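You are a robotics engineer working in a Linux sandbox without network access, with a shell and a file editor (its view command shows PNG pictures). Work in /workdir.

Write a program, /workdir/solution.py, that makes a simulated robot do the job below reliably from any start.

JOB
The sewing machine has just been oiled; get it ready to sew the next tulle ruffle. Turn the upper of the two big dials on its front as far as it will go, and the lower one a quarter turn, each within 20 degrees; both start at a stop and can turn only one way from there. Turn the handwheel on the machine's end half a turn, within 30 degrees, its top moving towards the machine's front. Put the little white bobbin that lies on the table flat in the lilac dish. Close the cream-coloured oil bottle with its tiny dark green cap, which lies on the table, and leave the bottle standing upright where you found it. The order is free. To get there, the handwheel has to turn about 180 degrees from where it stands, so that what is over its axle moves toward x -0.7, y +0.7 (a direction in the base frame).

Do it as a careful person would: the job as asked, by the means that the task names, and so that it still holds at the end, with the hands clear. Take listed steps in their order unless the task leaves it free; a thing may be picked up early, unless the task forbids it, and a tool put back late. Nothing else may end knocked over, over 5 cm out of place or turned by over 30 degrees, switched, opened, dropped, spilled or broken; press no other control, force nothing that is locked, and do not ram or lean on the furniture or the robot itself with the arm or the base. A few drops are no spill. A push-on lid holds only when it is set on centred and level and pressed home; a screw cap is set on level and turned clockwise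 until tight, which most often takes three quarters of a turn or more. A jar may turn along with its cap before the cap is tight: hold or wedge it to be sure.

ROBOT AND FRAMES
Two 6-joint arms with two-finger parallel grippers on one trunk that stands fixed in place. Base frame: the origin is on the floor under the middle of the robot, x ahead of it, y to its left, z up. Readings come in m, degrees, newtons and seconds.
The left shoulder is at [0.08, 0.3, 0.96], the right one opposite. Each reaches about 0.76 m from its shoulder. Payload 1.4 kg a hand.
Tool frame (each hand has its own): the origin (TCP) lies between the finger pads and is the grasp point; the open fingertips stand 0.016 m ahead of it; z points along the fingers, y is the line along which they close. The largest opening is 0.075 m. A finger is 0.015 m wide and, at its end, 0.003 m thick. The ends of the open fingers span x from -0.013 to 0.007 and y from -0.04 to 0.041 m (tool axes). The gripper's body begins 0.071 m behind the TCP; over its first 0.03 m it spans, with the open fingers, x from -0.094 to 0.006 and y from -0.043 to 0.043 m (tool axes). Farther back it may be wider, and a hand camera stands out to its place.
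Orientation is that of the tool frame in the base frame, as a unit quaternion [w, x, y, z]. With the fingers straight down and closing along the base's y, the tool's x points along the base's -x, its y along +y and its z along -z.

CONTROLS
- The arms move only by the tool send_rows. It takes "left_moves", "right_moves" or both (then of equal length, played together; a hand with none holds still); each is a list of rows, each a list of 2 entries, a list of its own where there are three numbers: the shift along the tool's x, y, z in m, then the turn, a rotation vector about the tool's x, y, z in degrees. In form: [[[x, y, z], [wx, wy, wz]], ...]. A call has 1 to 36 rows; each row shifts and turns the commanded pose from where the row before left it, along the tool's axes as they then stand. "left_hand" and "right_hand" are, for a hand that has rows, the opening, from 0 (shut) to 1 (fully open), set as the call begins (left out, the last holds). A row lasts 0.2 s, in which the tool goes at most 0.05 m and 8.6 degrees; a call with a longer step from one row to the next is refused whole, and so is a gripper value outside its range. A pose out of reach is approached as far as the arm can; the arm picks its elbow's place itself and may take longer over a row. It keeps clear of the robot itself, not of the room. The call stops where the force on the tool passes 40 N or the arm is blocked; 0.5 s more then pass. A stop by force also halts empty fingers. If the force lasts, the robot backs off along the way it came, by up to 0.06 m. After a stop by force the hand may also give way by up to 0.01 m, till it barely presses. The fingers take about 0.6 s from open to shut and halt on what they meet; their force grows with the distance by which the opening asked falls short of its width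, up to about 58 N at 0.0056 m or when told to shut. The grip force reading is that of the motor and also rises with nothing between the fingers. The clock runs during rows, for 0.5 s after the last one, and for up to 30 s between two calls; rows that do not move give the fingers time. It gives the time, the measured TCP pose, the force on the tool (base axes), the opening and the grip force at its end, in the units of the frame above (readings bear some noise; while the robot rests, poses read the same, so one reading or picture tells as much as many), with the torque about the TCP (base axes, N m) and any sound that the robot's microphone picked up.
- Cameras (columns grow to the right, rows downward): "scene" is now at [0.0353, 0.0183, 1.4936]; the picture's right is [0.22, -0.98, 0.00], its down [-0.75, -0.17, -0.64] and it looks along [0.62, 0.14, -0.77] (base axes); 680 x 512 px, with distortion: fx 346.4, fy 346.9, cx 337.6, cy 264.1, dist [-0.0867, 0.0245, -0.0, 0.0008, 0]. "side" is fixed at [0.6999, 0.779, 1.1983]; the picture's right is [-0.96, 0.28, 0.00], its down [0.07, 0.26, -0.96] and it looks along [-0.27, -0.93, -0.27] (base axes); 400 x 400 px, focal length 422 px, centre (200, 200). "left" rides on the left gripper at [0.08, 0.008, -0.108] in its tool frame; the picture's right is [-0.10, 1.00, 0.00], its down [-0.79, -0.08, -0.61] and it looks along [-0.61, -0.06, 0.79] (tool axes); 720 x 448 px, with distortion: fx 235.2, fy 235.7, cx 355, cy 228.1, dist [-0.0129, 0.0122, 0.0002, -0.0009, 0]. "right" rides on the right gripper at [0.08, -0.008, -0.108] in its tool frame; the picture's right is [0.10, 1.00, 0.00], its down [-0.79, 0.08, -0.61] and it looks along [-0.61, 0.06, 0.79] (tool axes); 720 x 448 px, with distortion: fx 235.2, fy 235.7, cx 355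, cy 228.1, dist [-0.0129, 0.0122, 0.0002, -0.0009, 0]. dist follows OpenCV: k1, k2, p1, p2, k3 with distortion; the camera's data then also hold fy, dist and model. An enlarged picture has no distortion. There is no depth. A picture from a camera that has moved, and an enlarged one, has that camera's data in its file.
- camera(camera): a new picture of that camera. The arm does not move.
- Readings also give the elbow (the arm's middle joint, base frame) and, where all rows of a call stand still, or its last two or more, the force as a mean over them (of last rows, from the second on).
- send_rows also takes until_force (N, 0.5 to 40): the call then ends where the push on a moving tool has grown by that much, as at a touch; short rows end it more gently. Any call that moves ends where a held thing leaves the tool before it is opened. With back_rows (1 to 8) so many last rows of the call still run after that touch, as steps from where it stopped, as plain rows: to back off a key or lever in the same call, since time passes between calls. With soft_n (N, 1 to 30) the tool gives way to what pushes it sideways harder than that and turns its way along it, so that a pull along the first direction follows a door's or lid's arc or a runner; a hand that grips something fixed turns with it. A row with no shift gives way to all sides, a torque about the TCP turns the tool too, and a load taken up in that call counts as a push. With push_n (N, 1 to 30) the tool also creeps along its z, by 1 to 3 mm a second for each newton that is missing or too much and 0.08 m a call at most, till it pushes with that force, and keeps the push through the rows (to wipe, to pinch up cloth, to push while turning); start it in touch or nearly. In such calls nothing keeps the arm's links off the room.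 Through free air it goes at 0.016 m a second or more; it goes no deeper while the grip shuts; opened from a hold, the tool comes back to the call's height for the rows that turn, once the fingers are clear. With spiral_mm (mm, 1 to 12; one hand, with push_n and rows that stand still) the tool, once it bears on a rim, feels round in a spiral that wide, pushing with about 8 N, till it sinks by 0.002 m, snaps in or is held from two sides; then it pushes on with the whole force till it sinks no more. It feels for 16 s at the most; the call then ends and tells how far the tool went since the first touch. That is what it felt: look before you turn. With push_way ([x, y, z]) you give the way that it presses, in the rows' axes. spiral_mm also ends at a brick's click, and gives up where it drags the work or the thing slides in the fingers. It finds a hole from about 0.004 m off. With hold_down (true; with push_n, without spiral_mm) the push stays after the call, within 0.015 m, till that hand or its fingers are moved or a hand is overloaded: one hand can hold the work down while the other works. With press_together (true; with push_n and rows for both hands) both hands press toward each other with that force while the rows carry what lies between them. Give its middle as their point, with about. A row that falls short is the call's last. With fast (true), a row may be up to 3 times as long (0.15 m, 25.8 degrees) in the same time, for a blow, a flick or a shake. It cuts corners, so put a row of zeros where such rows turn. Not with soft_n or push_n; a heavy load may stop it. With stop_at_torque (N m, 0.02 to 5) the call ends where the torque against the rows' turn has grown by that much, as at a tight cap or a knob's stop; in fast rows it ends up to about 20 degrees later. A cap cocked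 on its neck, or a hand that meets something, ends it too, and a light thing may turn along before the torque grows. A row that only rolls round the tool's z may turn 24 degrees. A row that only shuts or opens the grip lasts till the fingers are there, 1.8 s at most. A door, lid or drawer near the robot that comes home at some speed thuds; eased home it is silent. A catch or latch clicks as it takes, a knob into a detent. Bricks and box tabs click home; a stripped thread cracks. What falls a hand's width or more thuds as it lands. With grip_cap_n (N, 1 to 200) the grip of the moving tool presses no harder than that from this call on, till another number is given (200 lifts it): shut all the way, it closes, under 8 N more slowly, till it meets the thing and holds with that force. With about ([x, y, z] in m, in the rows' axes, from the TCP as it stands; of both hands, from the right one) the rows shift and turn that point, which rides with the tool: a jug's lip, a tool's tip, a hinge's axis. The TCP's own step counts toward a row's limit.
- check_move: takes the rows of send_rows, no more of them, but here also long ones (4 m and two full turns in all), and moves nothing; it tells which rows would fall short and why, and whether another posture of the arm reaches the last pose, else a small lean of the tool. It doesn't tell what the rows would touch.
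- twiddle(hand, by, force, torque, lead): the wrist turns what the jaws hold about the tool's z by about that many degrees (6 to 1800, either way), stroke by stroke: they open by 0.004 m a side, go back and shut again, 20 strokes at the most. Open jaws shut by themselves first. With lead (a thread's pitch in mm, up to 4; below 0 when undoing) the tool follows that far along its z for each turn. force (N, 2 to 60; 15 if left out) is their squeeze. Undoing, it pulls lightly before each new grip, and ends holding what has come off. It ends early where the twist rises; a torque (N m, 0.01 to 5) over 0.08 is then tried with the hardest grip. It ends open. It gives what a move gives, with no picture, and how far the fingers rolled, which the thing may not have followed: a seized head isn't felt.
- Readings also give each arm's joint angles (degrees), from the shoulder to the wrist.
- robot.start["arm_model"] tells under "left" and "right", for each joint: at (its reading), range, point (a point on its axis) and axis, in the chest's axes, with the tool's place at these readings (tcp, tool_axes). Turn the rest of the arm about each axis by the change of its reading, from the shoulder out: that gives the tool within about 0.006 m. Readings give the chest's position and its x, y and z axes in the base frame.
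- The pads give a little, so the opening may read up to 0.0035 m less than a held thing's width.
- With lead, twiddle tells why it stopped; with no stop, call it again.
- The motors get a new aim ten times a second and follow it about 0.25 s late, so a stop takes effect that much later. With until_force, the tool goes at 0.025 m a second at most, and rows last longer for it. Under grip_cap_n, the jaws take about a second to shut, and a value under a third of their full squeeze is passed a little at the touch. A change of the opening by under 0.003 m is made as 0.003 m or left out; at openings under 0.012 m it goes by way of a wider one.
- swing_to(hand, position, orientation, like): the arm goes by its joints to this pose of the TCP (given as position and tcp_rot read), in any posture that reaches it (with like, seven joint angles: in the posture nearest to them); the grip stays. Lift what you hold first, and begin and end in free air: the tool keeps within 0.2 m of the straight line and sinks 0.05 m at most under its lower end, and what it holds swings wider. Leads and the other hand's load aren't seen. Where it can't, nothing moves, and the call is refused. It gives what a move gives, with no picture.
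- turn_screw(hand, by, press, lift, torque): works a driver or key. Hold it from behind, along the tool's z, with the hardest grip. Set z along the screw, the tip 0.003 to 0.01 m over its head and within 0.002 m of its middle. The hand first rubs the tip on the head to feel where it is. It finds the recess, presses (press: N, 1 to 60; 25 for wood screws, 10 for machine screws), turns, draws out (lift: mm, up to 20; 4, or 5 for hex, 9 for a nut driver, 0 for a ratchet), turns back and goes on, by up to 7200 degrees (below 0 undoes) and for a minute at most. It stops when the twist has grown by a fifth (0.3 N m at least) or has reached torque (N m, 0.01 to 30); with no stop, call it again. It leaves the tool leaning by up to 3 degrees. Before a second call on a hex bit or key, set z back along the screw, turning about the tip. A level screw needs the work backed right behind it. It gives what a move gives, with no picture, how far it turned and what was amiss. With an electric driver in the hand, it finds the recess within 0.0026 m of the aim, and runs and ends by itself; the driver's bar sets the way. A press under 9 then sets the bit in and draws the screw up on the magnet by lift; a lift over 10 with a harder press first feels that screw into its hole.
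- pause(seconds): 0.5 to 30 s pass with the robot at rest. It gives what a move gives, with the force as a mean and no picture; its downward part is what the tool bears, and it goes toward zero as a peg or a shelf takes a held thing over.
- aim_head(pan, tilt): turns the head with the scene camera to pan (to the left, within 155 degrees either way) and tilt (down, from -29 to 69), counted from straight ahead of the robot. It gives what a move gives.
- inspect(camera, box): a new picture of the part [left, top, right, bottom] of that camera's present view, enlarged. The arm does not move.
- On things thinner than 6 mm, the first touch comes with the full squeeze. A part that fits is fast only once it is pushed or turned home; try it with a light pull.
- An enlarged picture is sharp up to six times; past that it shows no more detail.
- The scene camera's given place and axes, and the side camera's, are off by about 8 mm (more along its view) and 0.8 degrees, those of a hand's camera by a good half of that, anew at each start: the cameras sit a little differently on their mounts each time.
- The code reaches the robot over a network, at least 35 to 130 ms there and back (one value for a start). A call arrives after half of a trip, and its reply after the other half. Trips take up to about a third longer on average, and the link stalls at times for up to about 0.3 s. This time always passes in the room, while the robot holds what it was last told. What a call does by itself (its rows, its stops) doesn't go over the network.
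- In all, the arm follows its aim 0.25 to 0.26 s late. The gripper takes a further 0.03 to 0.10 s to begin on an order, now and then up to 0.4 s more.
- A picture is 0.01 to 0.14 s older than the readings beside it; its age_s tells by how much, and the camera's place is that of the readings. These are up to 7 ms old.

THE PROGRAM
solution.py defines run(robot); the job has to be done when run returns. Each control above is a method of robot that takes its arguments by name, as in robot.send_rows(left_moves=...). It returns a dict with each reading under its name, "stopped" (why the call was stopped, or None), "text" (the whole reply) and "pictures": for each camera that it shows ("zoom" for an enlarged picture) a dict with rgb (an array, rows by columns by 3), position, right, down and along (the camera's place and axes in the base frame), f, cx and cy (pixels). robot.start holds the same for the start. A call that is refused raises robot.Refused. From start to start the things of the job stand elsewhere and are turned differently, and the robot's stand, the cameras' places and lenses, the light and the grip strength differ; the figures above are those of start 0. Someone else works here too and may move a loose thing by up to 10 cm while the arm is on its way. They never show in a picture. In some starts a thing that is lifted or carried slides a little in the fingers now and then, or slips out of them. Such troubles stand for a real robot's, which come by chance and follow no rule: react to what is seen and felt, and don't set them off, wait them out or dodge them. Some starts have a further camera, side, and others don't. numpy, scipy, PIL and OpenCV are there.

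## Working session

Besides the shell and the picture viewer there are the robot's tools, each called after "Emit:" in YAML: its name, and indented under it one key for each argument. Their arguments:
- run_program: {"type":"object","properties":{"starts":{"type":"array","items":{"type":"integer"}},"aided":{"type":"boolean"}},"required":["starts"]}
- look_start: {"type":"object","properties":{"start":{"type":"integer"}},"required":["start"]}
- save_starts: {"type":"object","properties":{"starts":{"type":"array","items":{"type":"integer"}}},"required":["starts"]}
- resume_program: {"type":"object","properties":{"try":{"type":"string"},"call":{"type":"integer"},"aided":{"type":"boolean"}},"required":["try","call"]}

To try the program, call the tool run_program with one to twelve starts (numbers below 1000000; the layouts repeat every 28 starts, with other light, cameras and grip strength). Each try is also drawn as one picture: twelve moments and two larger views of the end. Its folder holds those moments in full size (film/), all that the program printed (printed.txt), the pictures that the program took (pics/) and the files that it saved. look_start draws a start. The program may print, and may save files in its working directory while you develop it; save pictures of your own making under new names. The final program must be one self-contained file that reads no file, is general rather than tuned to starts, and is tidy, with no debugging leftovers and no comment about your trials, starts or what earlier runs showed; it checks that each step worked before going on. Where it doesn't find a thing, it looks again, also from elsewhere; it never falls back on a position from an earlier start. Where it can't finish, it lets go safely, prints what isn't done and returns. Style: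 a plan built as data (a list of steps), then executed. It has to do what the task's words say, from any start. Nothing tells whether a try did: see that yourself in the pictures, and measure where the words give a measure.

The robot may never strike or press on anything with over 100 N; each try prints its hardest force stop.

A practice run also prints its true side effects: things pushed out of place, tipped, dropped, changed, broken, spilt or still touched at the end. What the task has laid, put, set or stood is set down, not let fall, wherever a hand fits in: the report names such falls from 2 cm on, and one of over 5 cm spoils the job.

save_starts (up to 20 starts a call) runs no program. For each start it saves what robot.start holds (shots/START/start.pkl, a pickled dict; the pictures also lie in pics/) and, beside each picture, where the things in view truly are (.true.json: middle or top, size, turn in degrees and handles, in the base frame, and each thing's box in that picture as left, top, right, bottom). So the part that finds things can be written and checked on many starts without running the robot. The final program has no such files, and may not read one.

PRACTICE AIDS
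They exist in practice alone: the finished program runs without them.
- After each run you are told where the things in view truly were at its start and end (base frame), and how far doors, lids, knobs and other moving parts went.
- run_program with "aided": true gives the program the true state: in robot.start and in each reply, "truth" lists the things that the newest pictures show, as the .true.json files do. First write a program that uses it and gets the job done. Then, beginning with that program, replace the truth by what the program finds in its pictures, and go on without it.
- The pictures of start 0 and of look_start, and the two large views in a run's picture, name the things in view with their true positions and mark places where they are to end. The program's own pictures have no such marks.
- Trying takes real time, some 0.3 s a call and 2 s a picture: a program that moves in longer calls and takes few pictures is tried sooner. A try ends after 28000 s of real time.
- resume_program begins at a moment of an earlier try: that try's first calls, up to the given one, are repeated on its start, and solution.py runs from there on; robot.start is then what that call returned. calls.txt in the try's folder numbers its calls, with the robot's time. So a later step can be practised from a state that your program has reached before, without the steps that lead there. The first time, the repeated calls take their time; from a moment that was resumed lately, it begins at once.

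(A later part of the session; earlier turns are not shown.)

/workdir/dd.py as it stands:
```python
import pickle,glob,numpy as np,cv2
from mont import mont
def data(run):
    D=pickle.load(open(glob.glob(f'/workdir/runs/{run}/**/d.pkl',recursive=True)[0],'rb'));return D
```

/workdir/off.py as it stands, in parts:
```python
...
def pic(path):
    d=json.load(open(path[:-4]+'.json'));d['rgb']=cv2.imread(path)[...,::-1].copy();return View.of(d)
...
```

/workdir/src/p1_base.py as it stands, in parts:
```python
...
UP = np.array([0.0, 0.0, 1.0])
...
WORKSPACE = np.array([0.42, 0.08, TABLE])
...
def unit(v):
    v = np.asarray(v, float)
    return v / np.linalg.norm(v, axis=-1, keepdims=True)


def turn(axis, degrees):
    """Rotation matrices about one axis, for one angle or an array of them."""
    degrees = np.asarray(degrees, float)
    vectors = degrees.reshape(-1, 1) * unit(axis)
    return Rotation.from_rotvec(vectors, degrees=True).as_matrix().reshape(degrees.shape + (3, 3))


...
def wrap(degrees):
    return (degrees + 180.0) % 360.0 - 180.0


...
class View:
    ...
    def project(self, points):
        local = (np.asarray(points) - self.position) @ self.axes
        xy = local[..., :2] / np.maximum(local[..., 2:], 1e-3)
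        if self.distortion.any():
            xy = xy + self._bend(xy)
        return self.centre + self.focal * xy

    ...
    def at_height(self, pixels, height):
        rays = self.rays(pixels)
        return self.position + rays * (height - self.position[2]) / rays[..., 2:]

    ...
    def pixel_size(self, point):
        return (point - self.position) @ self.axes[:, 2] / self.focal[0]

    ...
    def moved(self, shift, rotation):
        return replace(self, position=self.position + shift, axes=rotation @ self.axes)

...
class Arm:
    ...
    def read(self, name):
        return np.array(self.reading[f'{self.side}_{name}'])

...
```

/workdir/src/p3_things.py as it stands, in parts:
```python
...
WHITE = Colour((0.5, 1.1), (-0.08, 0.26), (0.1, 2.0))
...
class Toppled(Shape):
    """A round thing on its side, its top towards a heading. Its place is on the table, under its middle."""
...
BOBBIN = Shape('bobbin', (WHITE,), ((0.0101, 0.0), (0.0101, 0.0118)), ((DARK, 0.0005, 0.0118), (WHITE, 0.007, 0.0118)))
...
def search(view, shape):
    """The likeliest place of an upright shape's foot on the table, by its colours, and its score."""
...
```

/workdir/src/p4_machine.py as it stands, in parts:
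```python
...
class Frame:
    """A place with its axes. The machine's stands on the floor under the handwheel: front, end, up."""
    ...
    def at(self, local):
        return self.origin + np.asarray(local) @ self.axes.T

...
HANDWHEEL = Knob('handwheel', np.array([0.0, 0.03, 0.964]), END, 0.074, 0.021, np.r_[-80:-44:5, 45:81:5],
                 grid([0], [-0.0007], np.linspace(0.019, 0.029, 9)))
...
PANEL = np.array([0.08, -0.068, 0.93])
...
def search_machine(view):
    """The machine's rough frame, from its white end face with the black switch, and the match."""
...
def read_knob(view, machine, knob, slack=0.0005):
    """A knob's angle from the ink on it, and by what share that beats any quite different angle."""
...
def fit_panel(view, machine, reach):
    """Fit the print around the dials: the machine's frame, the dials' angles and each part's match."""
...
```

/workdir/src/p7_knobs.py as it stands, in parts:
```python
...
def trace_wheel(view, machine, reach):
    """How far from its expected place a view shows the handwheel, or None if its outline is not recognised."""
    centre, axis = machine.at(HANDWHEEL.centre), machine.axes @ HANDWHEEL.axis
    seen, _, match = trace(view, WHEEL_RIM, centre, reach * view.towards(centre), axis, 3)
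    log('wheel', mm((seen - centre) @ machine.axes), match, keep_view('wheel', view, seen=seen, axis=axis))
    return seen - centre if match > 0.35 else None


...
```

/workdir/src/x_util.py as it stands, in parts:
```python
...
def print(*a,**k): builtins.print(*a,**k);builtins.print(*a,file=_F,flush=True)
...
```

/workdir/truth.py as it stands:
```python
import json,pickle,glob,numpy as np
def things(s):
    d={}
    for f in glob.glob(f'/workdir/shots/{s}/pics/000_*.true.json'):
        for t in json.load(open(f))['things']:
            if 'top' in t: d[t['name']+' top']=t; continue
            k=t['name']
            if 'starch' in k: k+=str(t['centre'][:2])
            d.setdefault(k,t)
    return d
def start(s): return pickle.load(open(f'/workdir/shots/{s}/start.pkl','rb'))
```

View /workdir/runs/048_start471208/film.png

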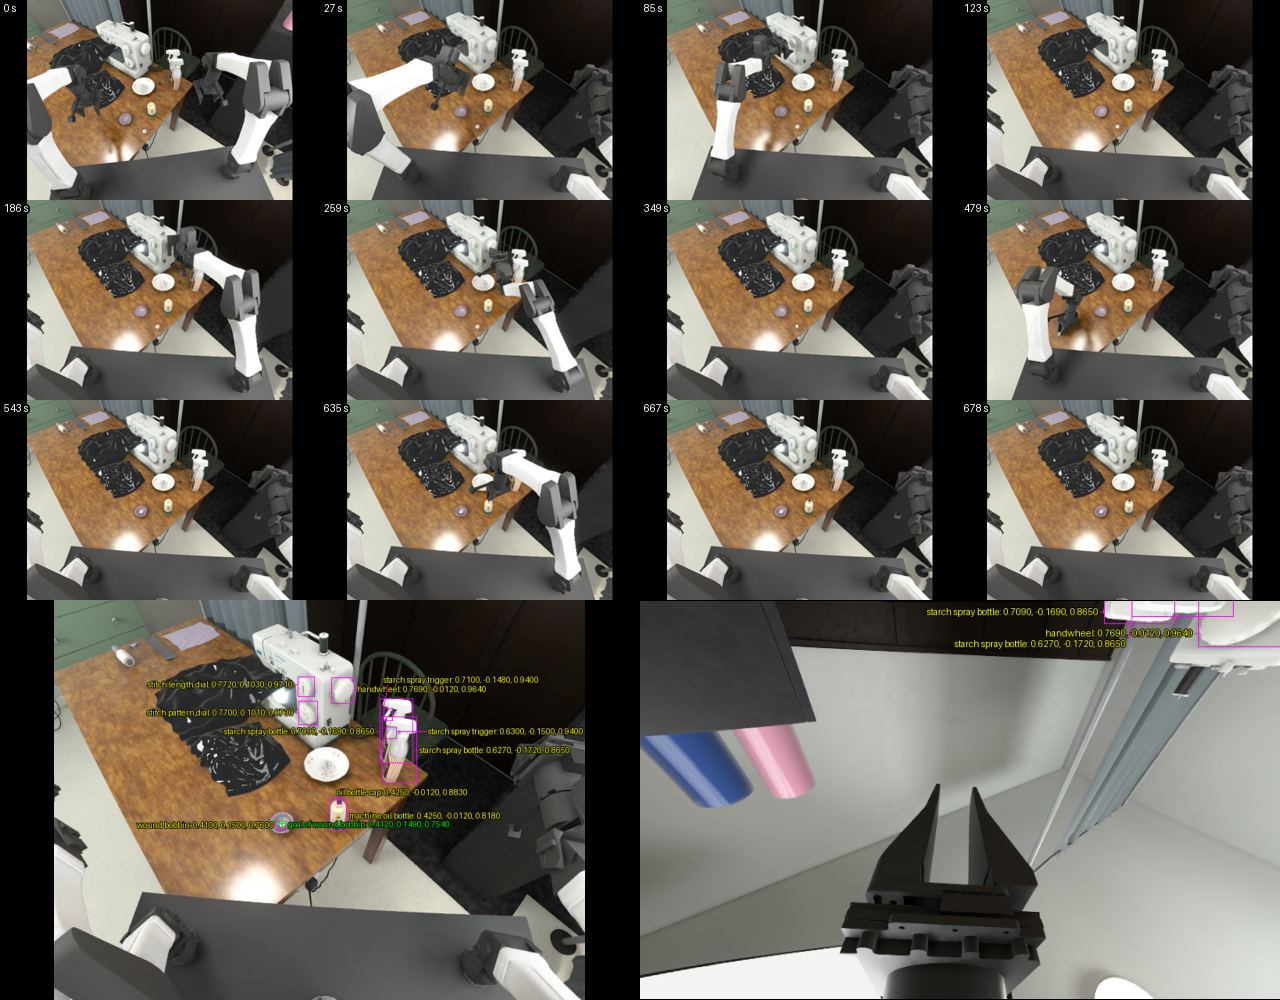

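```bash
cd /workdir && cat sv.py | head -30; grep -n -i "stop" runs/048_start471208/calls.txt | head; sed -n '235,345p' runs/048_start471208/calls.txt | tr '\n' ';' ; ls runs/048_start471208/pics | grep png | tr '\n' ' '
```

```text
import sys
exec(open('/workdir/off.py').read())
SH={s.name.replace(' ','_'):s for s in(CAP,BOBBIN,DISH,BOTTLE)};SH['wheel']=WHEEL_RIM
def K(run,k):
    f=sorted(glob.glob(f'/workdir/runs/{run}*/{k}*.pkl'))[0];n,d=list(pickle.load(open(f,'rb')).items())[0];return n,View(**d['view']),d
if __name__=='__main__':
  ims=[]
  for a in sys.argv[3:]:
    r,ks=a.split(':')
    for k in ks.split(','):
        n,v,d=K(r,k.zfill(2));S=SH.get(n[3:]);im=v.rgb.copy();f=d.get('foot',d.get('seen'))
        if S and f is not None:
            for u in v.project(S.outline(f,d['axis'],v.position)[0]): cv2.circle(im,(int(u[0]+.5),int(u[1]+.5)),2,(255,0,0),-1)
        if v.axes[2,1]>0: im=im[::-1,::-1].copy()
        z=float(sys.argv[2])/max(im.shape);im=cv2.resize(im,None,fx=z,fy=z,interpolation=cv2.INTER_AREA);cv2.putText(im,n,(3,12),0,.4,(255,255,0));ims.append(im)
  mont(ims,'/tmp/m.png',int(sys.argv[1]),1)
235 406.7 s send_rows;236 406.7 s camera;237 406.8 s inspect;238 409.7 s inspect;239 409.9 s inspect;240 410.0 s inspect;241 410.2 s inspect;242 410.4 s inspect;243 410.6 s inspect;244 411.9 s inspect;245 413.4 s inspect;246 414.6 s inspect;247 416.2 s inspect;248 417.4 s inspect;249 418.8 s inspect;250 420.2 s inspect;251 421.7 s inspect;252 422.7 s inspect;253 424.2 s inspect;254 425.5 s inspect;255 427.0 s inspect;256 428.2 s inspect;257 429.6 s inspect;258 431.4 s swing_to;259 435.6 s send_rows;260 435.7 s camera;261 437.3 s swing_to;262 440.3 s send_rows;263 440.4 s camera;264 441.1 s inspect;265 443.3 s swing_to;266 447.4 s send_rows;267 447.4 s inspect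;268 449.3 s send_rows;269 450.1 s swing_to;270 454.7 s send_rows;271 454.8 s inspect;272 457.5 s send_rows;273 457.6 s inspect;274 459.0 s send_rows;275 461.2 s send_rows;276 462.4 s send_rows;277 462.5 s inspect;278 465.5 s send_rows;279 467.5 s send_rows;280 468.3 s swing_to;281 469.8 s send_rows;282 473.4 s send_rows;283 476.6 s send_rows;284 479.2 s send_rows;285 480.0 s swing_to;286 481.8 s send_rows;287 484.4 s send_rows;288 485.2 s swing_to;289 490.4 s send_rows;290 490.4 s inspect;291 491.4 s inspect;292 494.9 s send_rows;293 495.7 s swing_to;294 499.5 s send_rows;295 499.6 s inspect;296 502.2 s send_rows;297 502.3 s inspect;298 503.6 s send_rows;299 504.8 s send_rows;300 506.0 s send_rows;301 508.0 s send_rows;302 509.2 s send_rows;303 510.4 s send_rows;304 510.5 s inspect;305 513.3 s send_rows;306 515.3 s send_rows;307 516.1 s swing_to;308 519.6 s send_rows;309 519.7 s inspect;310 521.6 s send_rows;311 521.7 s inspect;312 521.9 s inspect;313 523.4 s send_rows;314 524.6 s send_rows;315 525.8 s send_rows;316 528.4 s send_rows;317 530.0 s send_rows;318 530.0 s inspect;319 530.2 s inspect;320 532.2 s send_rows;321 534.6 s send_rows;322 535.4 s swing_to;323 539.9 s send_rows;324 539.9 s camera;325 540.0 s inspect;326 542.5 s inspect;327 542.7 s inspect;328 542.9 s inspect;329 543.1 s camera;330 543.2 s inspect;331 545.9 s inspect;332 546.2 s inspect;333 546.4 s inspect;334 546.6 s inspect;335 546.9 s inspect;336 547.1 s inspect;337 547.9 s inspect;338 555.7 s send_rows;339 556.5 s swing_to;340 559.4 s send_rows;341 561.8 s send_rows;342 563.2 s send_rows;343 563.3 s inspect;344 566.6 s send_rows;345 566.7 s inspect;000_left.png 000_right.png 000_scene.png 000_side.png 005_zoom.png 010_zoom.png 012_scene.png 013_zoom.png 014_zoom.png 015_scene.png 016_zoom.png 017_zoom.png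 018_zoom.png 019_zoom.png 023_left.png 030_right.png 034_zoom.png 039_zoom.png 040_zoom.png 079_scene.png 080_zoom.png 081_zoom.png 082_scene.png 083_zoom.png 084_zoom.png 089_zoom.png 090_zoom.png 108_scene.png 109_zoom.png 110_zoom.png 111_scene.png 112_zoom.png 113_zoom.png 118_zoom.png 122_zoom.png 137_zoom.png 153_zoom.png 168_zoom.png 186_scene.png 187_zoom.png 188_zoom.png 189_scene.png 190_zoom.png 191_zoom.png 192_zoom.png 193_zoom.png 194_zoom.png 195_zoom.png 196_zoom.png 197_zoom.png 201_zoom.png 204_zoom.png 209_zoom.png 216_scene.png 217_zoom.png 218_zoom.png 219_zoom.png 220_zoom.png 221_zoom.png 222_zoom.png 223_zoom.png 224_zoom.png 225_zoom.png 226_zoom.png 227_zoom.png 228_zoom.png 229_zoom.png 230_zoom.png 231_zoom.png 232_zoom.png 234_zoom.png 235_zoom.png 236_zoom.png 237_zoom.png 238_zoom.png 241_left.png 245_left.png 248_left.png 249_zoom.png 252_left.png 253_zoom.png 259_right.png 260_zoom.png 263_right.png 264_zoom.png 267_right.png 268_zoom.png 271_scene.png 272_zoom.png 273_zoom.png 274_zoom.png 275_zoom.png 276_zoom.png 277_zoom.png 278_zoom.png 279_zoom.png 280_zoom.png 281_zoom.png 282_zoom.png 283_zoom.png 284_zoom.png 285_zoom.png 286_zoom.png 287_zoom.png 288_zoom.png 289_zoom.png 290_zoom.png 291_zoom.png 293_zoom.png 296_left.png 299_left.png 300_zoom.png 303_zoom.png 308_zoom.png 310_zoom.png 314_zoom.png 328_zoom.png 329_zoom.png 333_zoom.png 335_zoom.png 343_zoom.png 348_zoom.png 350_zoom.png 351_zoom.png 357_zoom.png 358_zoom.png 364_scene.png 365_zoom.png 366_zoom.png 367_zoom.png 368_zoom.png 369_scene.png 370_zoom.png 371_zoom.png 372_zoom.png 373_zoom.png 374_zoom.png 375_zoom.png 376_zoom.png 377_zoom.png 383_zoom.png 385_zoom.png 397_zoom.png 402_zoom.png 404_zoom.png 405_zoom.png 412_zoom.png 413_zoom.png 422_zoom.png 424_zoom.png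 428_zoom.png 438_zoom.png 442_zoom.png 448_scene.png 449_zoom.png 450_zoom.png 451_zoom.png 452_zoom.png 453_scene.png 454_zoom.png 455_zoom.png 456_scene.png 457_zoom.png 458_zoom.png 459_scene.png 460_zoom.png 461_zoom.png 462_scene.png 463_zoom.png 464_zoom.png 465_zoom.png 466_zoom.png 467_scene.png 468_zoom.png 469_zoom.png 470_zoom.png 471_zoom.png 
```

View /workdir/runs/048_start155561/pics/348_zoom.png

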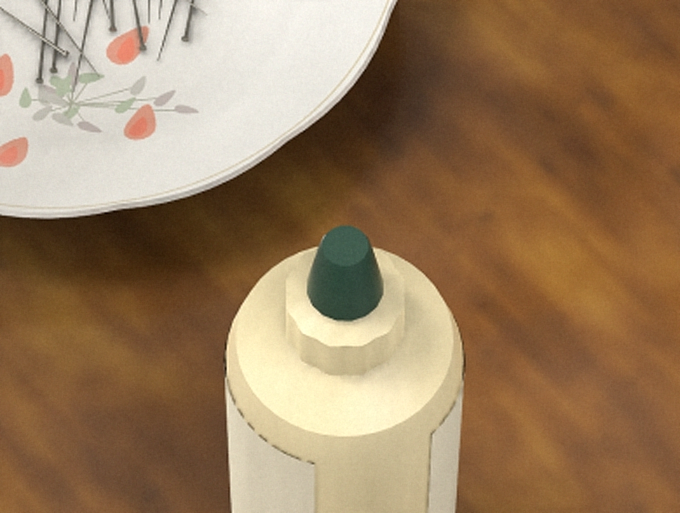

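```bash
cd /workdir && cat > mm.py <<'EOF'
import sys,glob,cv2,numpy as np
run,cols,size=sys.argv[1],int(sys.argv[2]),int(sys.argv[3])
ims=[]
for k in sys.argv[4:]:
    f=glob.glob(f'/workdir/runs/{run}/pics/{int(k):03d}_*.png')[0]
    im=cv2.imread(f);z=size/max(im.shape[:2]);im=cv2.resize(im,None,fx=z,fy=z,interpolation=cv2.INTER_AREA)
    c=np.zeros((size*3//4+8,size,3),np.uint8);h=min(im.shape[0],c.shape[0]);o=(im.shape[0]-h)//2;c[:h,:im.shape[1]]=im[o:o+h]
    cv2.putText(c,f.split('/')[-1],(3,12),0,.45,(0,255,255));ims.append(c)
while len(ims)%cols: ims.append(ims[0]*0)
cv2.imwrite('/tmp/m.png',np.vstack([np.hstack(ims[i:i+cols]) for i in range(0,len(ims),cols)]))
EOF
python mm.py 048_start471208 4 320 197 201 204 209 216 219 220 221 222 223 249 253 260 264 299 300 303 308 310 314 && cp /tmp/m.png /tmp/m_slip.png
sed -n '170,200p' runs/048_start471208/calls.txt | tr '\n' ';'; echo; ls runs/048_start612040/pics | grep png | tr '\n' ' '
```

```text
170 310.7 s send_rows;171 310.8 s inspect;172 313.2 s send_rows;173 313.3 s inspect;174 314.8 s send_rows;175 315.9 s send_rows;176 317.1 s send_rows;177 318.9 s send_rows;178 319.0 s inspect;179 322.0 s send_rows;180 324.7 s send_rows;181 325.5 s swing_to;182 326.3 s swing_to;183 331.6 s send_rows;184 331.6 s camera;185 331.7 s inspect;186 335.0 s inspect;187 335.2 s inspect;188 335.4 s inspect;189 335.6 s inspect;190 335.8 s inspect;191 336.0 s inspect;192 337.2 s inspect;193 339.0 s inspect;194 340.4 s inspect;195 342.2 s inspect;196 343.4 s inspect;197 344.9 s inspect;198 346.3 s inspect;199 348.0 s inspect;200 349.4 s inspect;
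000_left.png 000_right.png 000_scene.png 000_side.png 005_zoom.png 010_zoom.png 012_scene.png 013_zoom.png 014_zoom.png 015_scene.png 016_zoom.png 017_zoom.png 018_zoom.png 019_zoom.png 023_left.png 030_right.png 034_zoom.png 039_zoom.png 040_zoom.png 078_scene.png 079_zoom.png 080_zoom.png 081_scene.png 082_zoom.png 083_zoom.png 088_zoom.png 089_zoom.png 107_scene.png 108_zoom.png 109_zoom.png 110_scene.png 111_zoom.png 112_zoom.png 117_zoom.png 121_zoom.png 135_zoom.png 150_zoom.png 164_zoom.png 179_zoom.png 192_zoom.png 205_zoom.png 222_zoom.png 234_zoom.png 247_zoom.png 261_zoom.png 274_zoom.png 287_scene.png 288_zoom.png 289_zoom.png 293_zoom.png 298_zoom.png 311_scene.png 312_zoom.png 313_zoom.png 314_scene.png 315_zoom.png 316_zoom.png 317_zoom.png 318_zoom.png 319_zoom.png 320_zoom.png 321_zoom.png 322_zoom.png 326_zoom.png 328_zoom.png 333_zoom.png 339_zoom.png 341_zoom.png 342_zoom.png 348_zoom.png 349_zoom.png 354_scene.png 355_zoom.png 356_zoom.png 357_zoom.png 358_zoom.png 359_scene.png 360_zoom.png 361_zoom.png 362_zoom.png 363_zoom.png 364_zoom.png 365_zoom.png 366_zoom.png 367_zoom.png 373_zoom.png 375_zoom.png 385_zoom.png 391_zoom.png 393_zoom.png 394_zoom.png 400_zoom.png 401_zoom.png 410_zoom.png 412_zoom.png 414_zoom.png 424_zoom.png 427_zoom.png 435_scene.png 436_zoom.png 437_zoom.png 438_zoom.png 439_zoom.png 440_scene.png 441_zoom.png 442_zoom.png 443_scene.png 444_zoom.png 445_zoom.png 446_scene.png 447_zoom.png 448_zoom.png 449_scene.png 450_zoom.png 451_zoom.png 452_zoom.png 453_zoom.png 454_scene.png 455_zoom.png 456_zoom.png 457_zoom.png 458_zoom.png 
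```

View /tmp/m_slip.png

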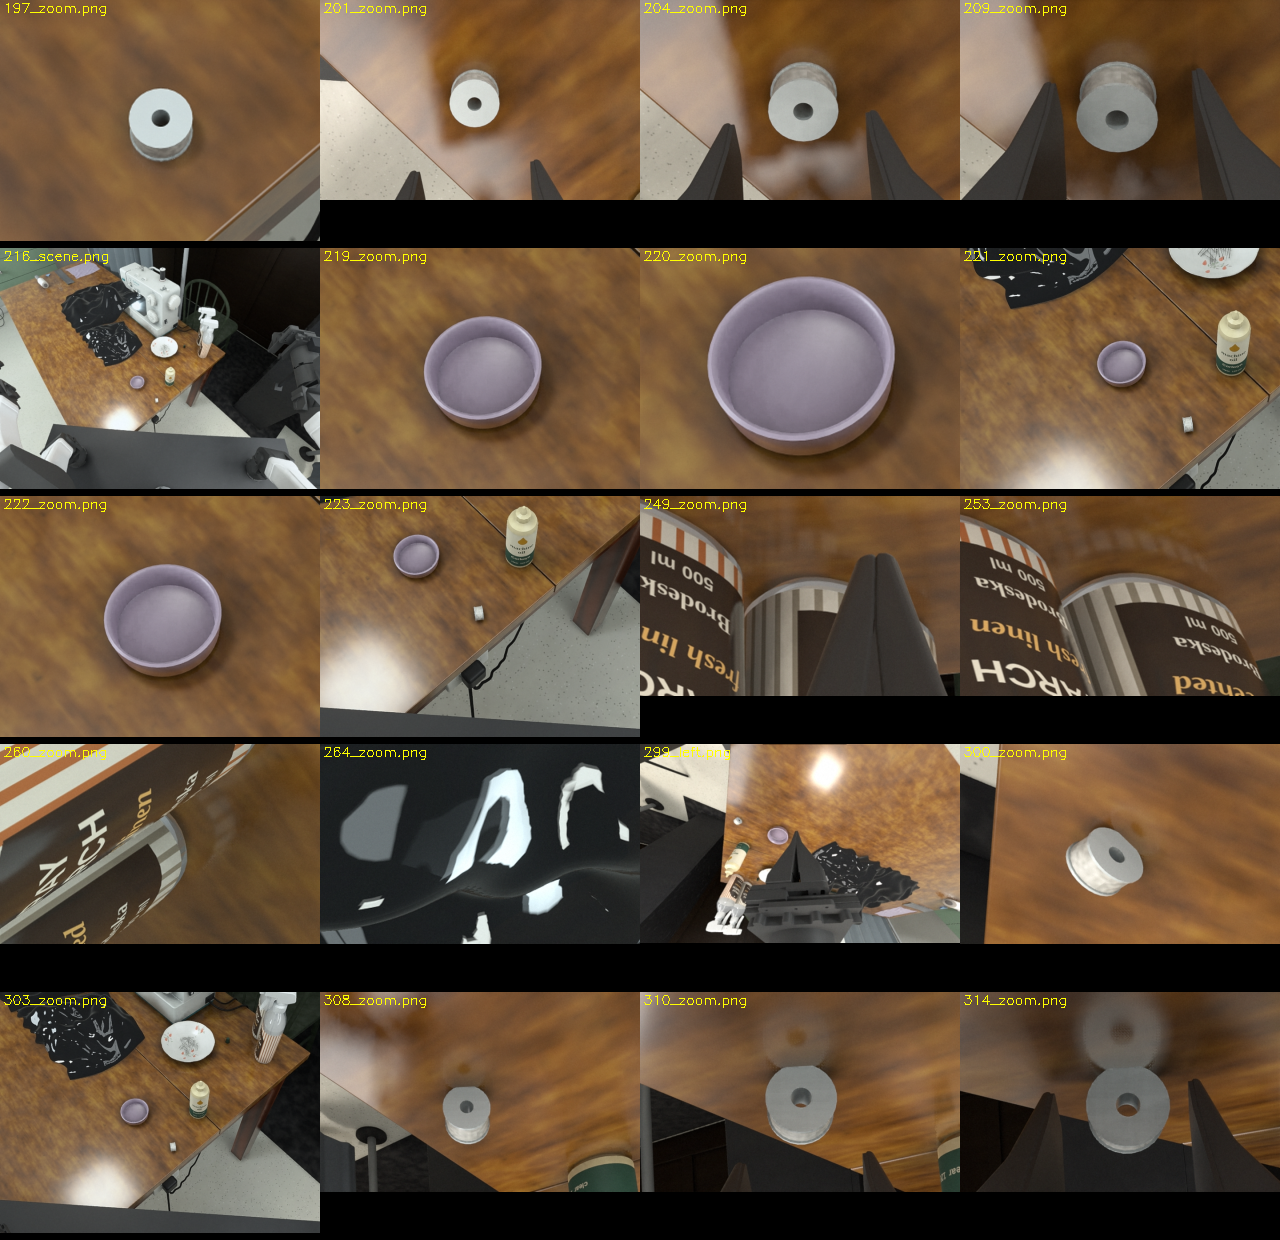

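```bash
cd /workdir && python mm.py 048_start612040 4 320 112 117 121 135 150 164 179 192 205 222 234 247 261 274 289 293 && cp /tmp/m.png /tmp/m_wheel.png; cat off.py; cat src/x_util.py | head -60; cat mk.sh
```

```text
import glob
DEBUG=[]
for f in sorted(glob.glob('/workdir/src/p[1-9]*.py'))+['/workdir/src/x_util.py']: exec(compile(open(f).read(),f,'exec'))
from dd import *
import truth,time,types,json
def V(D,k): return View(**{a:b for a,b in D[k]['view'].items() if a in View.__dataclass_fields__})
def fake(s): return types.SimpleNamespace(start=truth.start(s))
RUNS=[('011_start%d'%s,s) for s in(0,6,14,22,34,27)]
def pic(path):
    d=json.load(open(path[:-4]+'.json'));d['rgb']=cv2.imread(path)[...,::-1].copy();return View.of(d)
def draw(v,pts,col=(255,0,0),im=None,k=1):
    im=cv2.resize(v.rgb,None,fx=k,fy=k,interpolation=cv2.INTER_CUBIC) if im is None else im
    for u in (v.project(pts).reshape(-1,2)+.5)*k-.5: cv2.circle(im,(int(round(u[0])),int(round(u[1]))),1,col,-1)
    return im
def crop(v,im,p,span,k=1,size=260):
    u=(v.project(p)+.5)*k-.5;h=span/2/v.pixel_size(p)*k
    M=np.array([[size/2/h,0,size/2-u[0]*size/2/h],[0,size/2/h,size/2-u[1]*size/2/h]]);return cv2.warpAffine(im,M,(size,size),flags=cv2.INTER_CUBIC)
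def tworld(s,cloth=True):
    T=truth.things(s);M=Frame(np.array(T['handwheel']['pivot'])*[1,1,0],turn(UP,135));room=Room();B=room.blocks;B.update(machine_blocks(M))
    B['sprays']=spray_blocks(Frame(M.at([-.069,.168,0]),turn(UP,87)))+spray_blocks(Frame(M.at([-.013,.228,0]),turn(UP,83)))
    f=lambda n:np.array(T[n]['centre'])*[1,1,0]+[0,0,.75]
    B['saucer']=[post(M.at([.12,.078,.75]),.074,.028)];B['dish']=[post(f('lilac dish'),.034,.021)];B['oil bottle']=[post(f('machine oil bottle'),.022,.112),post(f('machine oil bottle'),.011,.137)]
    if cloth: B['cloth']=[post(M.at([.3,-.17,.75]),.16,.035),post(M.at([.3,-.19,.75]),.09,.1)]
    return M,room,f
def tbench(s):
    b=Bench(fake(s));b.machine,b.room,f=tworld(s,False)
    v=View.of(truth.start(s)['pictures']['scene'])
    global _H
    if '_H' not in globals():
        v=pic(sorted(glob.glob('runs/011_start0/pics/0*_scene.png'))[1]);M0=search_machine(v)[0];_H=(Heap(v,M0),M0)
    import copy;H=copy.copy(_H[0]);H.corner=H.corner+(b.machine.origin-_H[1].origin)[:2];b.room.blocks['cloth']=[H]
    return b,f
def D(run): return pickle.load(open(f'/workdir/runs/{run}/data.pkl','rb'))
def rbench(run,s):
    """bench rebuilt from a run's first head pictures"""
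    b=Bench(fake(s%28));P=sorted(glob.glob(f'runs/{run}/pics/*.png'));k=[i for i,p in enumerate(P) if p.endswith('_scene.png') and '000_' not in p]
    b.wide=pic(P[k[0]]);rough,_=search_machine(b.wide);view=pic(P[k[0]+1]);fitted,_,m=fit_panel(view,rough,.012)
    axes = turn(UP, np.degrees(np.arctan2(fitted.axes[1, 0], fitted.axes[0, 0])))
    b.machine = Frame(view.at_height(view.project(fitted.at(PANEL)), PANEL[2]) - axes @ PANEL, axes)
    b.reference=pic(P[k[0]+2]);b.room.blocks.update(machine_blocks(b.machine), cloth=[Heap(b.wide, b.machine)])
    b.sprays=search_sprays(pic(P[k[1]]),b.machine);b.room.blocks['sprays']=[x for fr in b.sprays for x in spray_blocks(fr)]
    for l in open(f'runs/{run}/log.txt').read().split('\n')[:8]:
        for S in SAUCER,DISH,BOTTLE:
            if l.startswith('spot '+S.name): b.note(S,np.array(l.split('[')[1].split(']')[0].split(),float))
    return b
np.set_printoptions(precision=4,suppress=True,linewidth=200)
KN=('stitch length dial','stitch pattern dial','handwheel','starch spray bottle')
def truth_now(A,*names):
    if 'truth' not in A.robot.start: return ''
    T=A.robot.camera(camera='scene').get('truth',[])
    return [t['now'] if 'now' in t else (t['centre'],t['yaw'],t['tilt']) for n in names for t in T if t['name']==n and 'top' not in t]
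import pickle
_D={}
def keep(k,v,A=None,**kw):
    _D[k]=dict(view={a:getattr(v,a) for a in View.__dataclass_fields__},**kw)
    if A: _D[k].update(point=A.point,axes=A.axes,width=A.width,joints=A.joints,offset=A.offset,mount_error=A.mount_error)
    pickle.dump(_D,open('data.pkl','wb'));return v
def mm(x): return (np.asarray(x)*1000).round(1)
CN=('oil bottle cap','machine oil bottle')
_LOG=[];_cmd=Arm.command
def _logged(self,aims,opening=None,**o):
    a0,m0=self.aim.copy(),self.motors
    try: _cmd(self,aims,opening,**o)
    finally:
        _LOG.append((self.side,a0,m0,np.array(aims),self.motors,self.read('wrist_force')));pickle.dump(_LOG,open('log.pkl','wb'))
        extra={k:v for k,v in self.reading.items() if 'sound' in k.lower() and v}
        if extra or 'click' in self.reading['text'] or 'thud' in self.reading['text'] or 'crack' in self.reading['text']: log('SOUND',extra,[l for l in self.reading['text'].split('\n') if any(w in l for w in('click','thud','crack','sound'))])
Arm.command=_logged
def revive(robot,s):
    import types
    st=pickle.load(open(f'/workdir/shots/{s}/start.pkl','rb'));b=Bench(types.SimpleNamespace(start=st));b.robot=robot
    for A in b.arms: A.robot,A.reading=robot,robot.start;A.anchor()
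    return b
def log(*a): print(*[np.round(x,3 if isinstance(x,float) else 4) if isinstance(x,(float,np.ndarray,np.floating)) else x for x in a])
def keep_view(k,v,A=None,**kw):
    k='%02d_%s'%(len(_D),k.replace(' ','_'));_D[k]=dict(view={a:getattr(v,a) for a in View.__dataclass_fields__},**kw)
    pickle.dump({k:_D[k]},open(k+'.pkl','wb'));_D[k]=None;return k
import builtins,atexit
_F=open('log.txt','w')
def print(*a,**k): builtins.print(*a,**k);builtins.print(*a,file=_F,flush=True)
def log(*a): builtins.print(*[np.round(x,3 if isinstance(x,float) else 4) if isinstance(x,(float,np.ndarray,np.floating)) else x for x in a],file=_F,flush=True)
cd /workdir; cat src/p[1-9]*.py src/x_util.py $1 > solution.py; python -m py_compile solution.py
```

View /tmp/m_wheel.png

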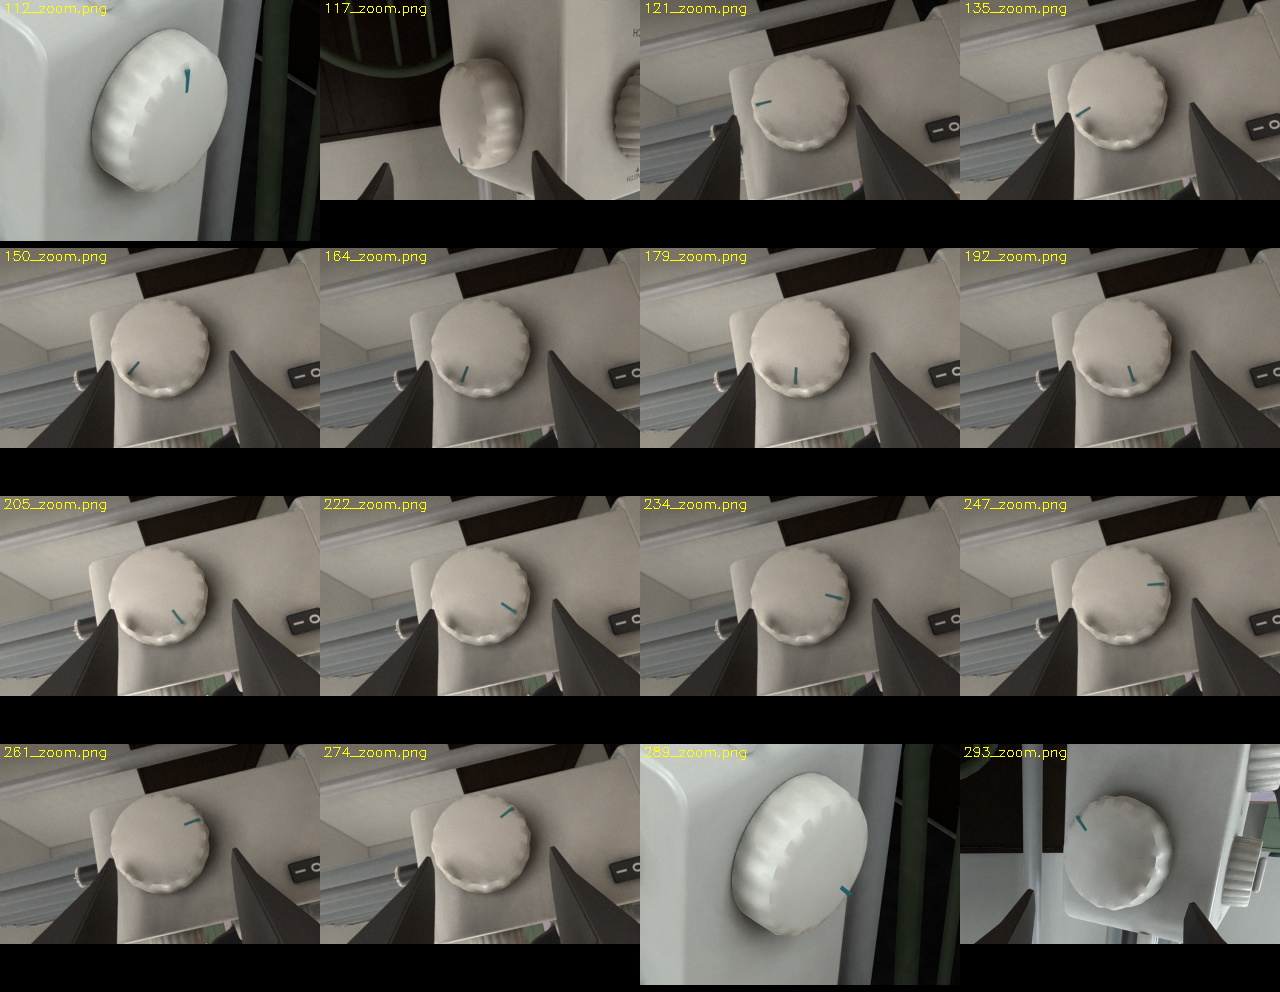

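```bash
cd /workdir && cat > t_wheel.py <<'EOF'
import sys
exec(open('/workdir/off.py').read())
from multiprocessing import Pool
def one(run):
    P=sorted(glob.glob(f'/workdir/runs/{run}/pics/*.png'));k=[i for i,p in enumerate(P) if p.endswith('_scene.png') and '000_' not in p]
    wide=pic(P[k[0]]);rough,_=search_machine(wide);view=pic(P[k[0]+1]);fitted,_,m=fit_panel(view,rough,.012)
    axes = turn(UP, np.degrees(np.arctan2(fitted.axes[1, 0], fitted.axes[0, 0])))
    M=Frame(view.at_height(view.project(fitted.at(PANEL)), PANEL[2]) - axes @ PANEL, axes);c=M.at(HANDWHEEL.centre);out=[]
    for p in P:
        if 'zoom' not in p: continue
        v=pic(p)
        if np.linalg.norm(v.position-c)>.3 or np.linalg.norm(np.cross(unit(c-v.position),v.axes[:,2]))>.5 : continue
        if np.linalg.norm(v.project(c)-v.size/2)>150: continue
        s=trace_wheel(v,M,.035)
        if s is None: out.append(p.split('/')[-1][:3]+':-');continue
        a,mg=read_knob(v.moved(-s,np.eye(3)),M,HANDWHEEL,.001);out.append('%s:%d(%.2f)'%(p.split('/')[-1][:3],wrap(a-90)+90,mg))
    return run+' '+' '.join(out)
if __name__=='__main__':
    runs=[r.split('/')[-1] for a in sys.argv[1:] for r in sorted(glob.glob('/workdir/runs/'+a))]
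    with Pool(4) as p:
        for l in p.map(one,runs): builtins.print(l)
EOF
nproc; ls -d runs/0[34]* | tr '\n' ' '; time python t_wheel.py '048_*'
```

```text
2
runs/030_start98 runs/031_start98 runs/032_start105 runs/032_start110 runs/032_start111 runs/032_start126 runs/033_start100 runs/033_start101 runs/033_start139 runs/033_start99 runs/034_start141 runs/034_start146 runs/034_start147 runs/034_start158 runs/034_start159 runs/034_start160 runs/035_start160 runs/036_start150 runs/036_start160 runs/036_start163 runs/036_start164 runs/037_start162 runs/037_start164 runs/037_start165 runs/037_start166 runs/038_start265099 runs/038_start48817 runs/038_start513946 runs/038_start731204 runs/038_start77713 runs/038_start902355 runs/039_start217758 runs/039_start345660 runs/039_start420104 runs/039_start644032 runs/039_start840325 runs/039_start84042 runs/040_start420104 runs/041_start420104 runs/042_start420104 runs/043_start420104 runs/044_start14 runs/044_start20 runs/045_start17 runs/045_start20 runs/045_start9 runs/046_start2 runs/046_start24 runs/047_start2 runs/047_start24 runs/048_start155561 runs/048_start229375 runs/048_start380242 runs/048_start471208 runs/048_start612040 runs/048_start907232 048_start155561 144:2(0.91) 148:-2(0.99) 166:69(0.99) 182:113(0.92)
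048_start229375 127:1(0.98) 131:2(0.99) 148:83(0.99) 162:141(0.95)
048_start380242 117:0(0.97) 123:9(0.79) 138:31(0.54) 152:46(0.95) 170:64(0.55) 185:84(0.43) 204:121(0.98) 210:107(0.89) 227:121(0.30)
048_start471208 118:0(0.94) 122:11(0.91) 137:19(0.81) 153:57(0.86) 168:94(0.85)
048_start612040 117:20(0.68) 121:4(0.98) 135:21(0.98) 150:39(0.98) 164:57(0.98) 179:76(0.99) 192:95(0.99) 205:112(0.99) 222:132(0.99) 234:153(0.99) 247:174(0.99) 261:194(0.99) 274:210(0.98) 293:223(0.95) 298:210(0.92)
048_start907232 142:-1(0.98) 147:11(0.91) 163:37(0.92) 177:64(0.92) 193:75(0.84) 208:106(0.95) 227:137(0.98) 231:118(0.93) 247:154(0.87)
real	0m17.382s
user	0m28.141s
sys	0m1.363s
```

```bash
cd /workdir && cat > t_edge.py <<'EOF'
import sys
exec(open('/workdir/off.py').read())
run=sys.argv[1];P=sorted(glob.glob(f'/workdir/runs/{run}/pics/*.png'));k=[i for i,p in enumerate(P) if p.endswith('_scene.png') and '000_' not in p]
ref=pic(P[k[0]+2])
for n in sys.argv[2:]:
    p=glob.glob(f'/workdir/runs/{run}/pics/{n}_*.png')[0];v=pic(p)
    if v.position[2]>1.4: v.wood=ref.wood
    line=[n,'span %.2f'%(v.pixel_size(WORKSPACE)*680)]
    f,s=search(v,BOBBIN);line+=['up',None if f is None else f[:2].round(3),round(float(s),2)]
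    tt=((WHITE,BOBBIN.radius/3,BOBBIN.radius),)
    f,s=search(v,replace(BOBBIN,telltales=tt));line+=['loose',None if f is None else f[:2].round(3),round(float(s),2)]
    for h in (0,45,90,135):
        f,s=search(v,Toppled(BOBBIN.name,BOBBIN.colours,BOBBIN.profile,tt,h));line+=[h,None if f is None else f[:2].round(3),round(float(s),2)]
    builtins.print(*line)
EOF
time python t_edge.py 048_start471208 221 223 224 225 226 227 228 229 230 231 232 234 235 236 237 238 241 245 299 303
```

```text
221 span 0.47 up [0.596 0.422] 0.22 loose [0.327 0.042] 0.55 0 [0.324 0.043] 0.53 45 [0.324 0.043] 0.52 90 [0.324 0.042] 0.75 135 [0.325 0.044] 0.56
223 span 0.50 up [ 0.408 -0.111] 0.22 loose [0.327 0.042] 0.58 0 [0.324 0.044] 0.5 45 [0.325 0.042] 0.52 90 [0.325 0.042] 0.74 135 [0.324 0.042] 0.57
224 span 0.11 up [ 0.407 -0.11 ] 0.28 loose [ 0.405 -0.109] 0.3 0 [ 0.402 -0.108] 0.24 45 [ 0.41  -0.111] 0.31 90 [ 0.403 -0.111] 0.23 135 [ 0.405 -0.109] 0.31
225 span 0.82 up [ 0.41  -0.111] 0.2 loose [0.326 0.043] 0.62 0 [0.325 0.043] 0.55 45 [0.325 0.042] 0.56 90 [0.325 0.043] 0.74 135 [0.325 0.043] 0.59
226 span 0.11 up [ 0.407 -0.11 ] 0.29 loose [ 0.409 -0.111] 0.29 0 [ 0.403 -0.109] 0.25 45 [ 0.41  -0.112] 0.3 90 [ 0.411 -0.113] 0.24 135 [ 0.403 -0.107] 0.31
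227 span 0.44 up [ 0.409 -0.11 ] 0.32 loose [ 0.41  -0.111] 0.33 0 [ 0.504 -0.014] 0.35 45 [ 0.505 -0.015] 0.34 90 [ 0.449 -0.029] 0.38 135 [ 0.505 -0.016] 0.34
228 span 0.11 up [ 0.407 -0.11 ] 0.28 loose [ 0.405 -0.109] 0.3 0 [ 0.403 -0.109] 0.25 45 [ 0.411 -0.112] 0.31 90 [ 0.411 -0.113] 0.23 135 [ 0.404 -0.108] 0.31
229 span 0.43 up [ 0.437 -0.022] 0.18 loose [ 0.506 -0.015] 0.32 0 [ 0.504 -0.014] 0.35 45 [ 0.505 -0.015] 0.33 90 [ 0.449 -0.029] 0.38 135 [ 0.504 -0.016] 0.34
230 span 0.11 up [ 0.439 -0.   ] 0.22 loose [0.474 0.002] 0.32 0 [0.473 0.002] 0.32 45 [ 0.438 -0.025] 0.3 90 [ 0.456 -0.03 ] 0.39 135 [ 0.459 -0.028] 0.27
231 span 0.44 up [0.597 0.422] 0.2 loose [0.833 0.179] 0.2 0 [0.693 0.494] 0.24 45 [0.695 0.496] 0.25 90 [0.694 0.496] 0.21 135 [0.594 0.426] 0.23
232 span 0.11 up [0.596 0.421] 0.21 loose [0.598 0.425] 0.23 0 [0.592 0.423] 0.18 45 [0.593 0.42 ] 0.18 90 [0.592 0.423] 0.2 135 [0.594 0.426] 0.26
234 span 0.54 up [ 0.409 -0.111] 0.21 loose [0.327 0.042] 0.59 0 [0.324 0.043] 0.5 45 [0.324 0.042] 0.53 90 [0.324 0.042] 0.75 135 [0.325 0.043] 0.58
235 span 0.11 up [ 0.407 -0.11 ] 0.29 loose [ 0.405 -0.109] 0.31 0 [ 0.4   -0.107] 0.25 45 [ 0.411 -0.112] 0.31 90 [ 0.407 -0.112] 0.23 135 [ 0.405 -0.109] 0.31
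236 span 0.53 up [ 0.386 -0.089] 0.18 loose [0.327 0.043] 0.59 0 [0.324 0.044] 0.51 45 [0.324 0.042] 0.52 90 [0.324 0.042] 0.74 135 [0.325 0.042] 0.59
237 span 0.11 up [ 0.405 -0.108] 0.27 loose [ 0.41  -0.112] 0.28 0 [ 0.403 -0.109] 0.25 45 [ 0.41  -0.112] 0.31 90 [ 0.41  -0.112] 0.23 135 [ 0.404 -0.108] 0.31
238 span 0.53 up [0.169 0.441] 0.08 loose [0.18  0.452] 0.29 0 [0.176 0.444] 0.27 45 [0.179 0.448] 0.32 90 [0.179 0.45 ] 0.28 135 [0.179 0.445] 0.36
241 span 0.78 up [0.141 0.407] 0.12 loose [0.333 0.049] 0.79 0 [0.333 0.05 ] 0.65 45 [0.331 0.048] 0.47 90 [0.332 0.049] 0.79 135 [0.332 0.049] 0.7
245 span 1.11 up [0.293 0.024] 0.1 loose [0.334 0.048] 0.84 0 [0.333 0.05 ] 0.7 45 [0.333 0.05 ] 0.59 90 [0.333 0.05 ] 0.82 135 [0.333 0.05 ] 0.76
299 span 1.11 up [0.332 0.058] 0.22 loose [0.335 0.047] 0.83 0 [0.333 0.052] 0.68 45 [0.333 0.05 ] 0.59 90 [0.333 0.052] 0.79 135 [0.333 0.052] 0.74
303 span 0.82 up [0.598 0.423] 0.2 loose [0.328 0.043] 0.62 0 [0.325 0.043] 0.56 45 [0.325 0.042] 0.56 90 [0.325 0.043] 0.74 135 [0.325 0.043] 0.6
real	3m31.080s
user	3m24.281s
sys	0m13.813s
```

```bash
cd /workdir && grep -n "def sight_wheel" -A8 src/p7_knobs.py && grep -n "def turn_knob" -A12 src/p7_knobs.py && grep -n "def spot(" -A22 src/p6_bench.py && grep -n "def stroke" -A14 src/p7_knobs.py && grep -n "class Toppled" -A18 src/p3_things.py
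```

```text
74:def sight_wheel(bench, arm):
75-    """Calibrate an arm on the handwheel's outline."""
76-    view = arm.look(bench.machine.at(HANDWHEEL.centre - 0.015 * HANDWHEEL.axis), 0.15)
77-    shift = trace_wheel(view, bench.machine, 0.035)
78-    if shift is None:
79-        raise Trouble('the outline of the handwheel is not recognised')
80-    arm.calibrate(view, view.moved(-shift, np.eye(3)))
81-
82-
169:def turn_knob(bench, knob, degrees, tolerance=6):
170-    """Turn a knob, stroke by stroke, till it stands at some degrees from where it was found."""
171-    goal = bench.first_angles[knob] + degrees
172-    arm = face_knob(bench, knob, goal - bench.angles[knob])
173-    while abs(goal - bench.angles[knob]) > tolerance / 2:
174-        worth, part, poses = plan_stroke(bench, arm, knob, goal - bench.angles[knob])
175-        log(knob.name, arm.side, worth, part, (bench.machine.axes @ knob.axis) @ poses[1][0], (bench.machine.axes @ knob.axis) @ poses[1][-1])
176-        if not worth:
177-            raise Trouble(f'the {arm.side} hand cannot take the {knob.name} as it stands')
178-        if not stroke(bench, arm, knob, part, *poses):
179-            return
180-
181-
77:    def spot(self, shape, view, look):
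78-        """Search a view for a thing, confirm it in a closer picture and note its pose; once handled, it may lie."""
79-        foot, score = search(view, shape)
80-        if score < 0.15:
81-            return False
82-        close = look(foot + shape.middle * UP, 0.04 + 3 * max(shape.radius, shape.middle))
83-        poses = [shape] + [Toppled(**vars(shape), heading=h) for h in range(0, 360, 10) if self.pinches[shape]]
84-        fits = {pose: trace(close, pose, foot, np.diag([0.01, 0.01, 0.0])) for pose in poses}
85-        pose = max(fits, key=lambda pose: fits[pose][2] + 0.03 * (pose is shape))
86-        foot, _, match = fits[pose]
87-        log('spot', shape.name, foot, score, match, fits[shape][2], contrast(close, pose, foot), getattr(pose, 'heading', None), keep_view(shape.name, close, foot=foot, axis=UP))
88-        if match < 0.45 or pose is not shape and contrast(close, pose, foot) < 0.55:
89-            return False
90-        self.note(shape, foot)
91-        self.poses[shape] = pose
92-        return True
93-
94-    def spot_from_head(self, shape):
95-        areas = [(self.places[shape], 0.35)] if shape in self.places else []
96-        areas += [(WORKSPACE, 0.6)] + [(tile, 0.36) for tile in TILES]
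97-        return any(self.spot(shape, self.glance(*area), self.glance) for area in areas)
98-
99-    def find(self, shape):
134:def stroke(bench, arm, knob, degrees, points, axes):
135-    """Take hold of a knob, turn it through some poses and let go; returns whether more strokes may follow."""
136-    point, facing = points[0], axes[0]
137-    arm.grip(knob.opening)
138-    bench.room.travel(arm, arm.inverse(point - STANDOFF * facing[:, 2], facing)[0])
139-    if knob is HANDWHEEL:
140-        sight_wheel(bench, arm)
141-        if arm.stretch(arm.inverse(points, axes)[0], 29).any():
142-            return True
143-    arm.slide(point - 0.7 * STANDOFF * facing[:, 2], facing, 0.04)
144-    arm.settle(point - 0.7 * STANDOFF * facing[:, 2], 0.0015, 4)
145-    try:
146-        for beyond in (0.0, 0.003, 0.006, 0.009):
147-            arm.slide(point + beyond * facing[:, 2], facing, 0.03)
148-            log(' in', mm((arm.point - point) @ facing), arm.read('wrist_force'))
78:class Toppled(Shape):
79-    """A round thing on its side, its top towards a heading. Its place is on the table, under its middle."""
80-    heading: float
81-
82-    @property
83-    def axis(self):
84-        (radius, _), (upper_radius, height) = self.profile[:2]
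85-        return turn(UP, self.heading) @ unit([height, 0, upper_radius - radius])
86-
87-    def foot(self, place):
88-        return place + self.radius * UP - self.middle * self.axis * [1, 1, 0]
89-
90-    def outline(self, place, _, eye):
91-        return super().outline(self.foot(place), self.axis, eye)
92-
93-
94-BOBBIN = Shape('bobbin', (WHITE,), ((0.0101, 0.0), (0.0101, 0.0118)), ((DARK, 0.0005, 0.0118), (WHITE, 0.007, 0.0118)))
95-DISH = Shape('dish', (LILAC,), ((0.034, 0.021), (0.034, 0.021)), ((LILAC, 0.028, 0.021),))
96-SAUCER = Shape('saucer', (WHITE,), ((0.073, 0.027), (0.073, 0.027)), ((WHITE, 0.05, 0.027),))
```

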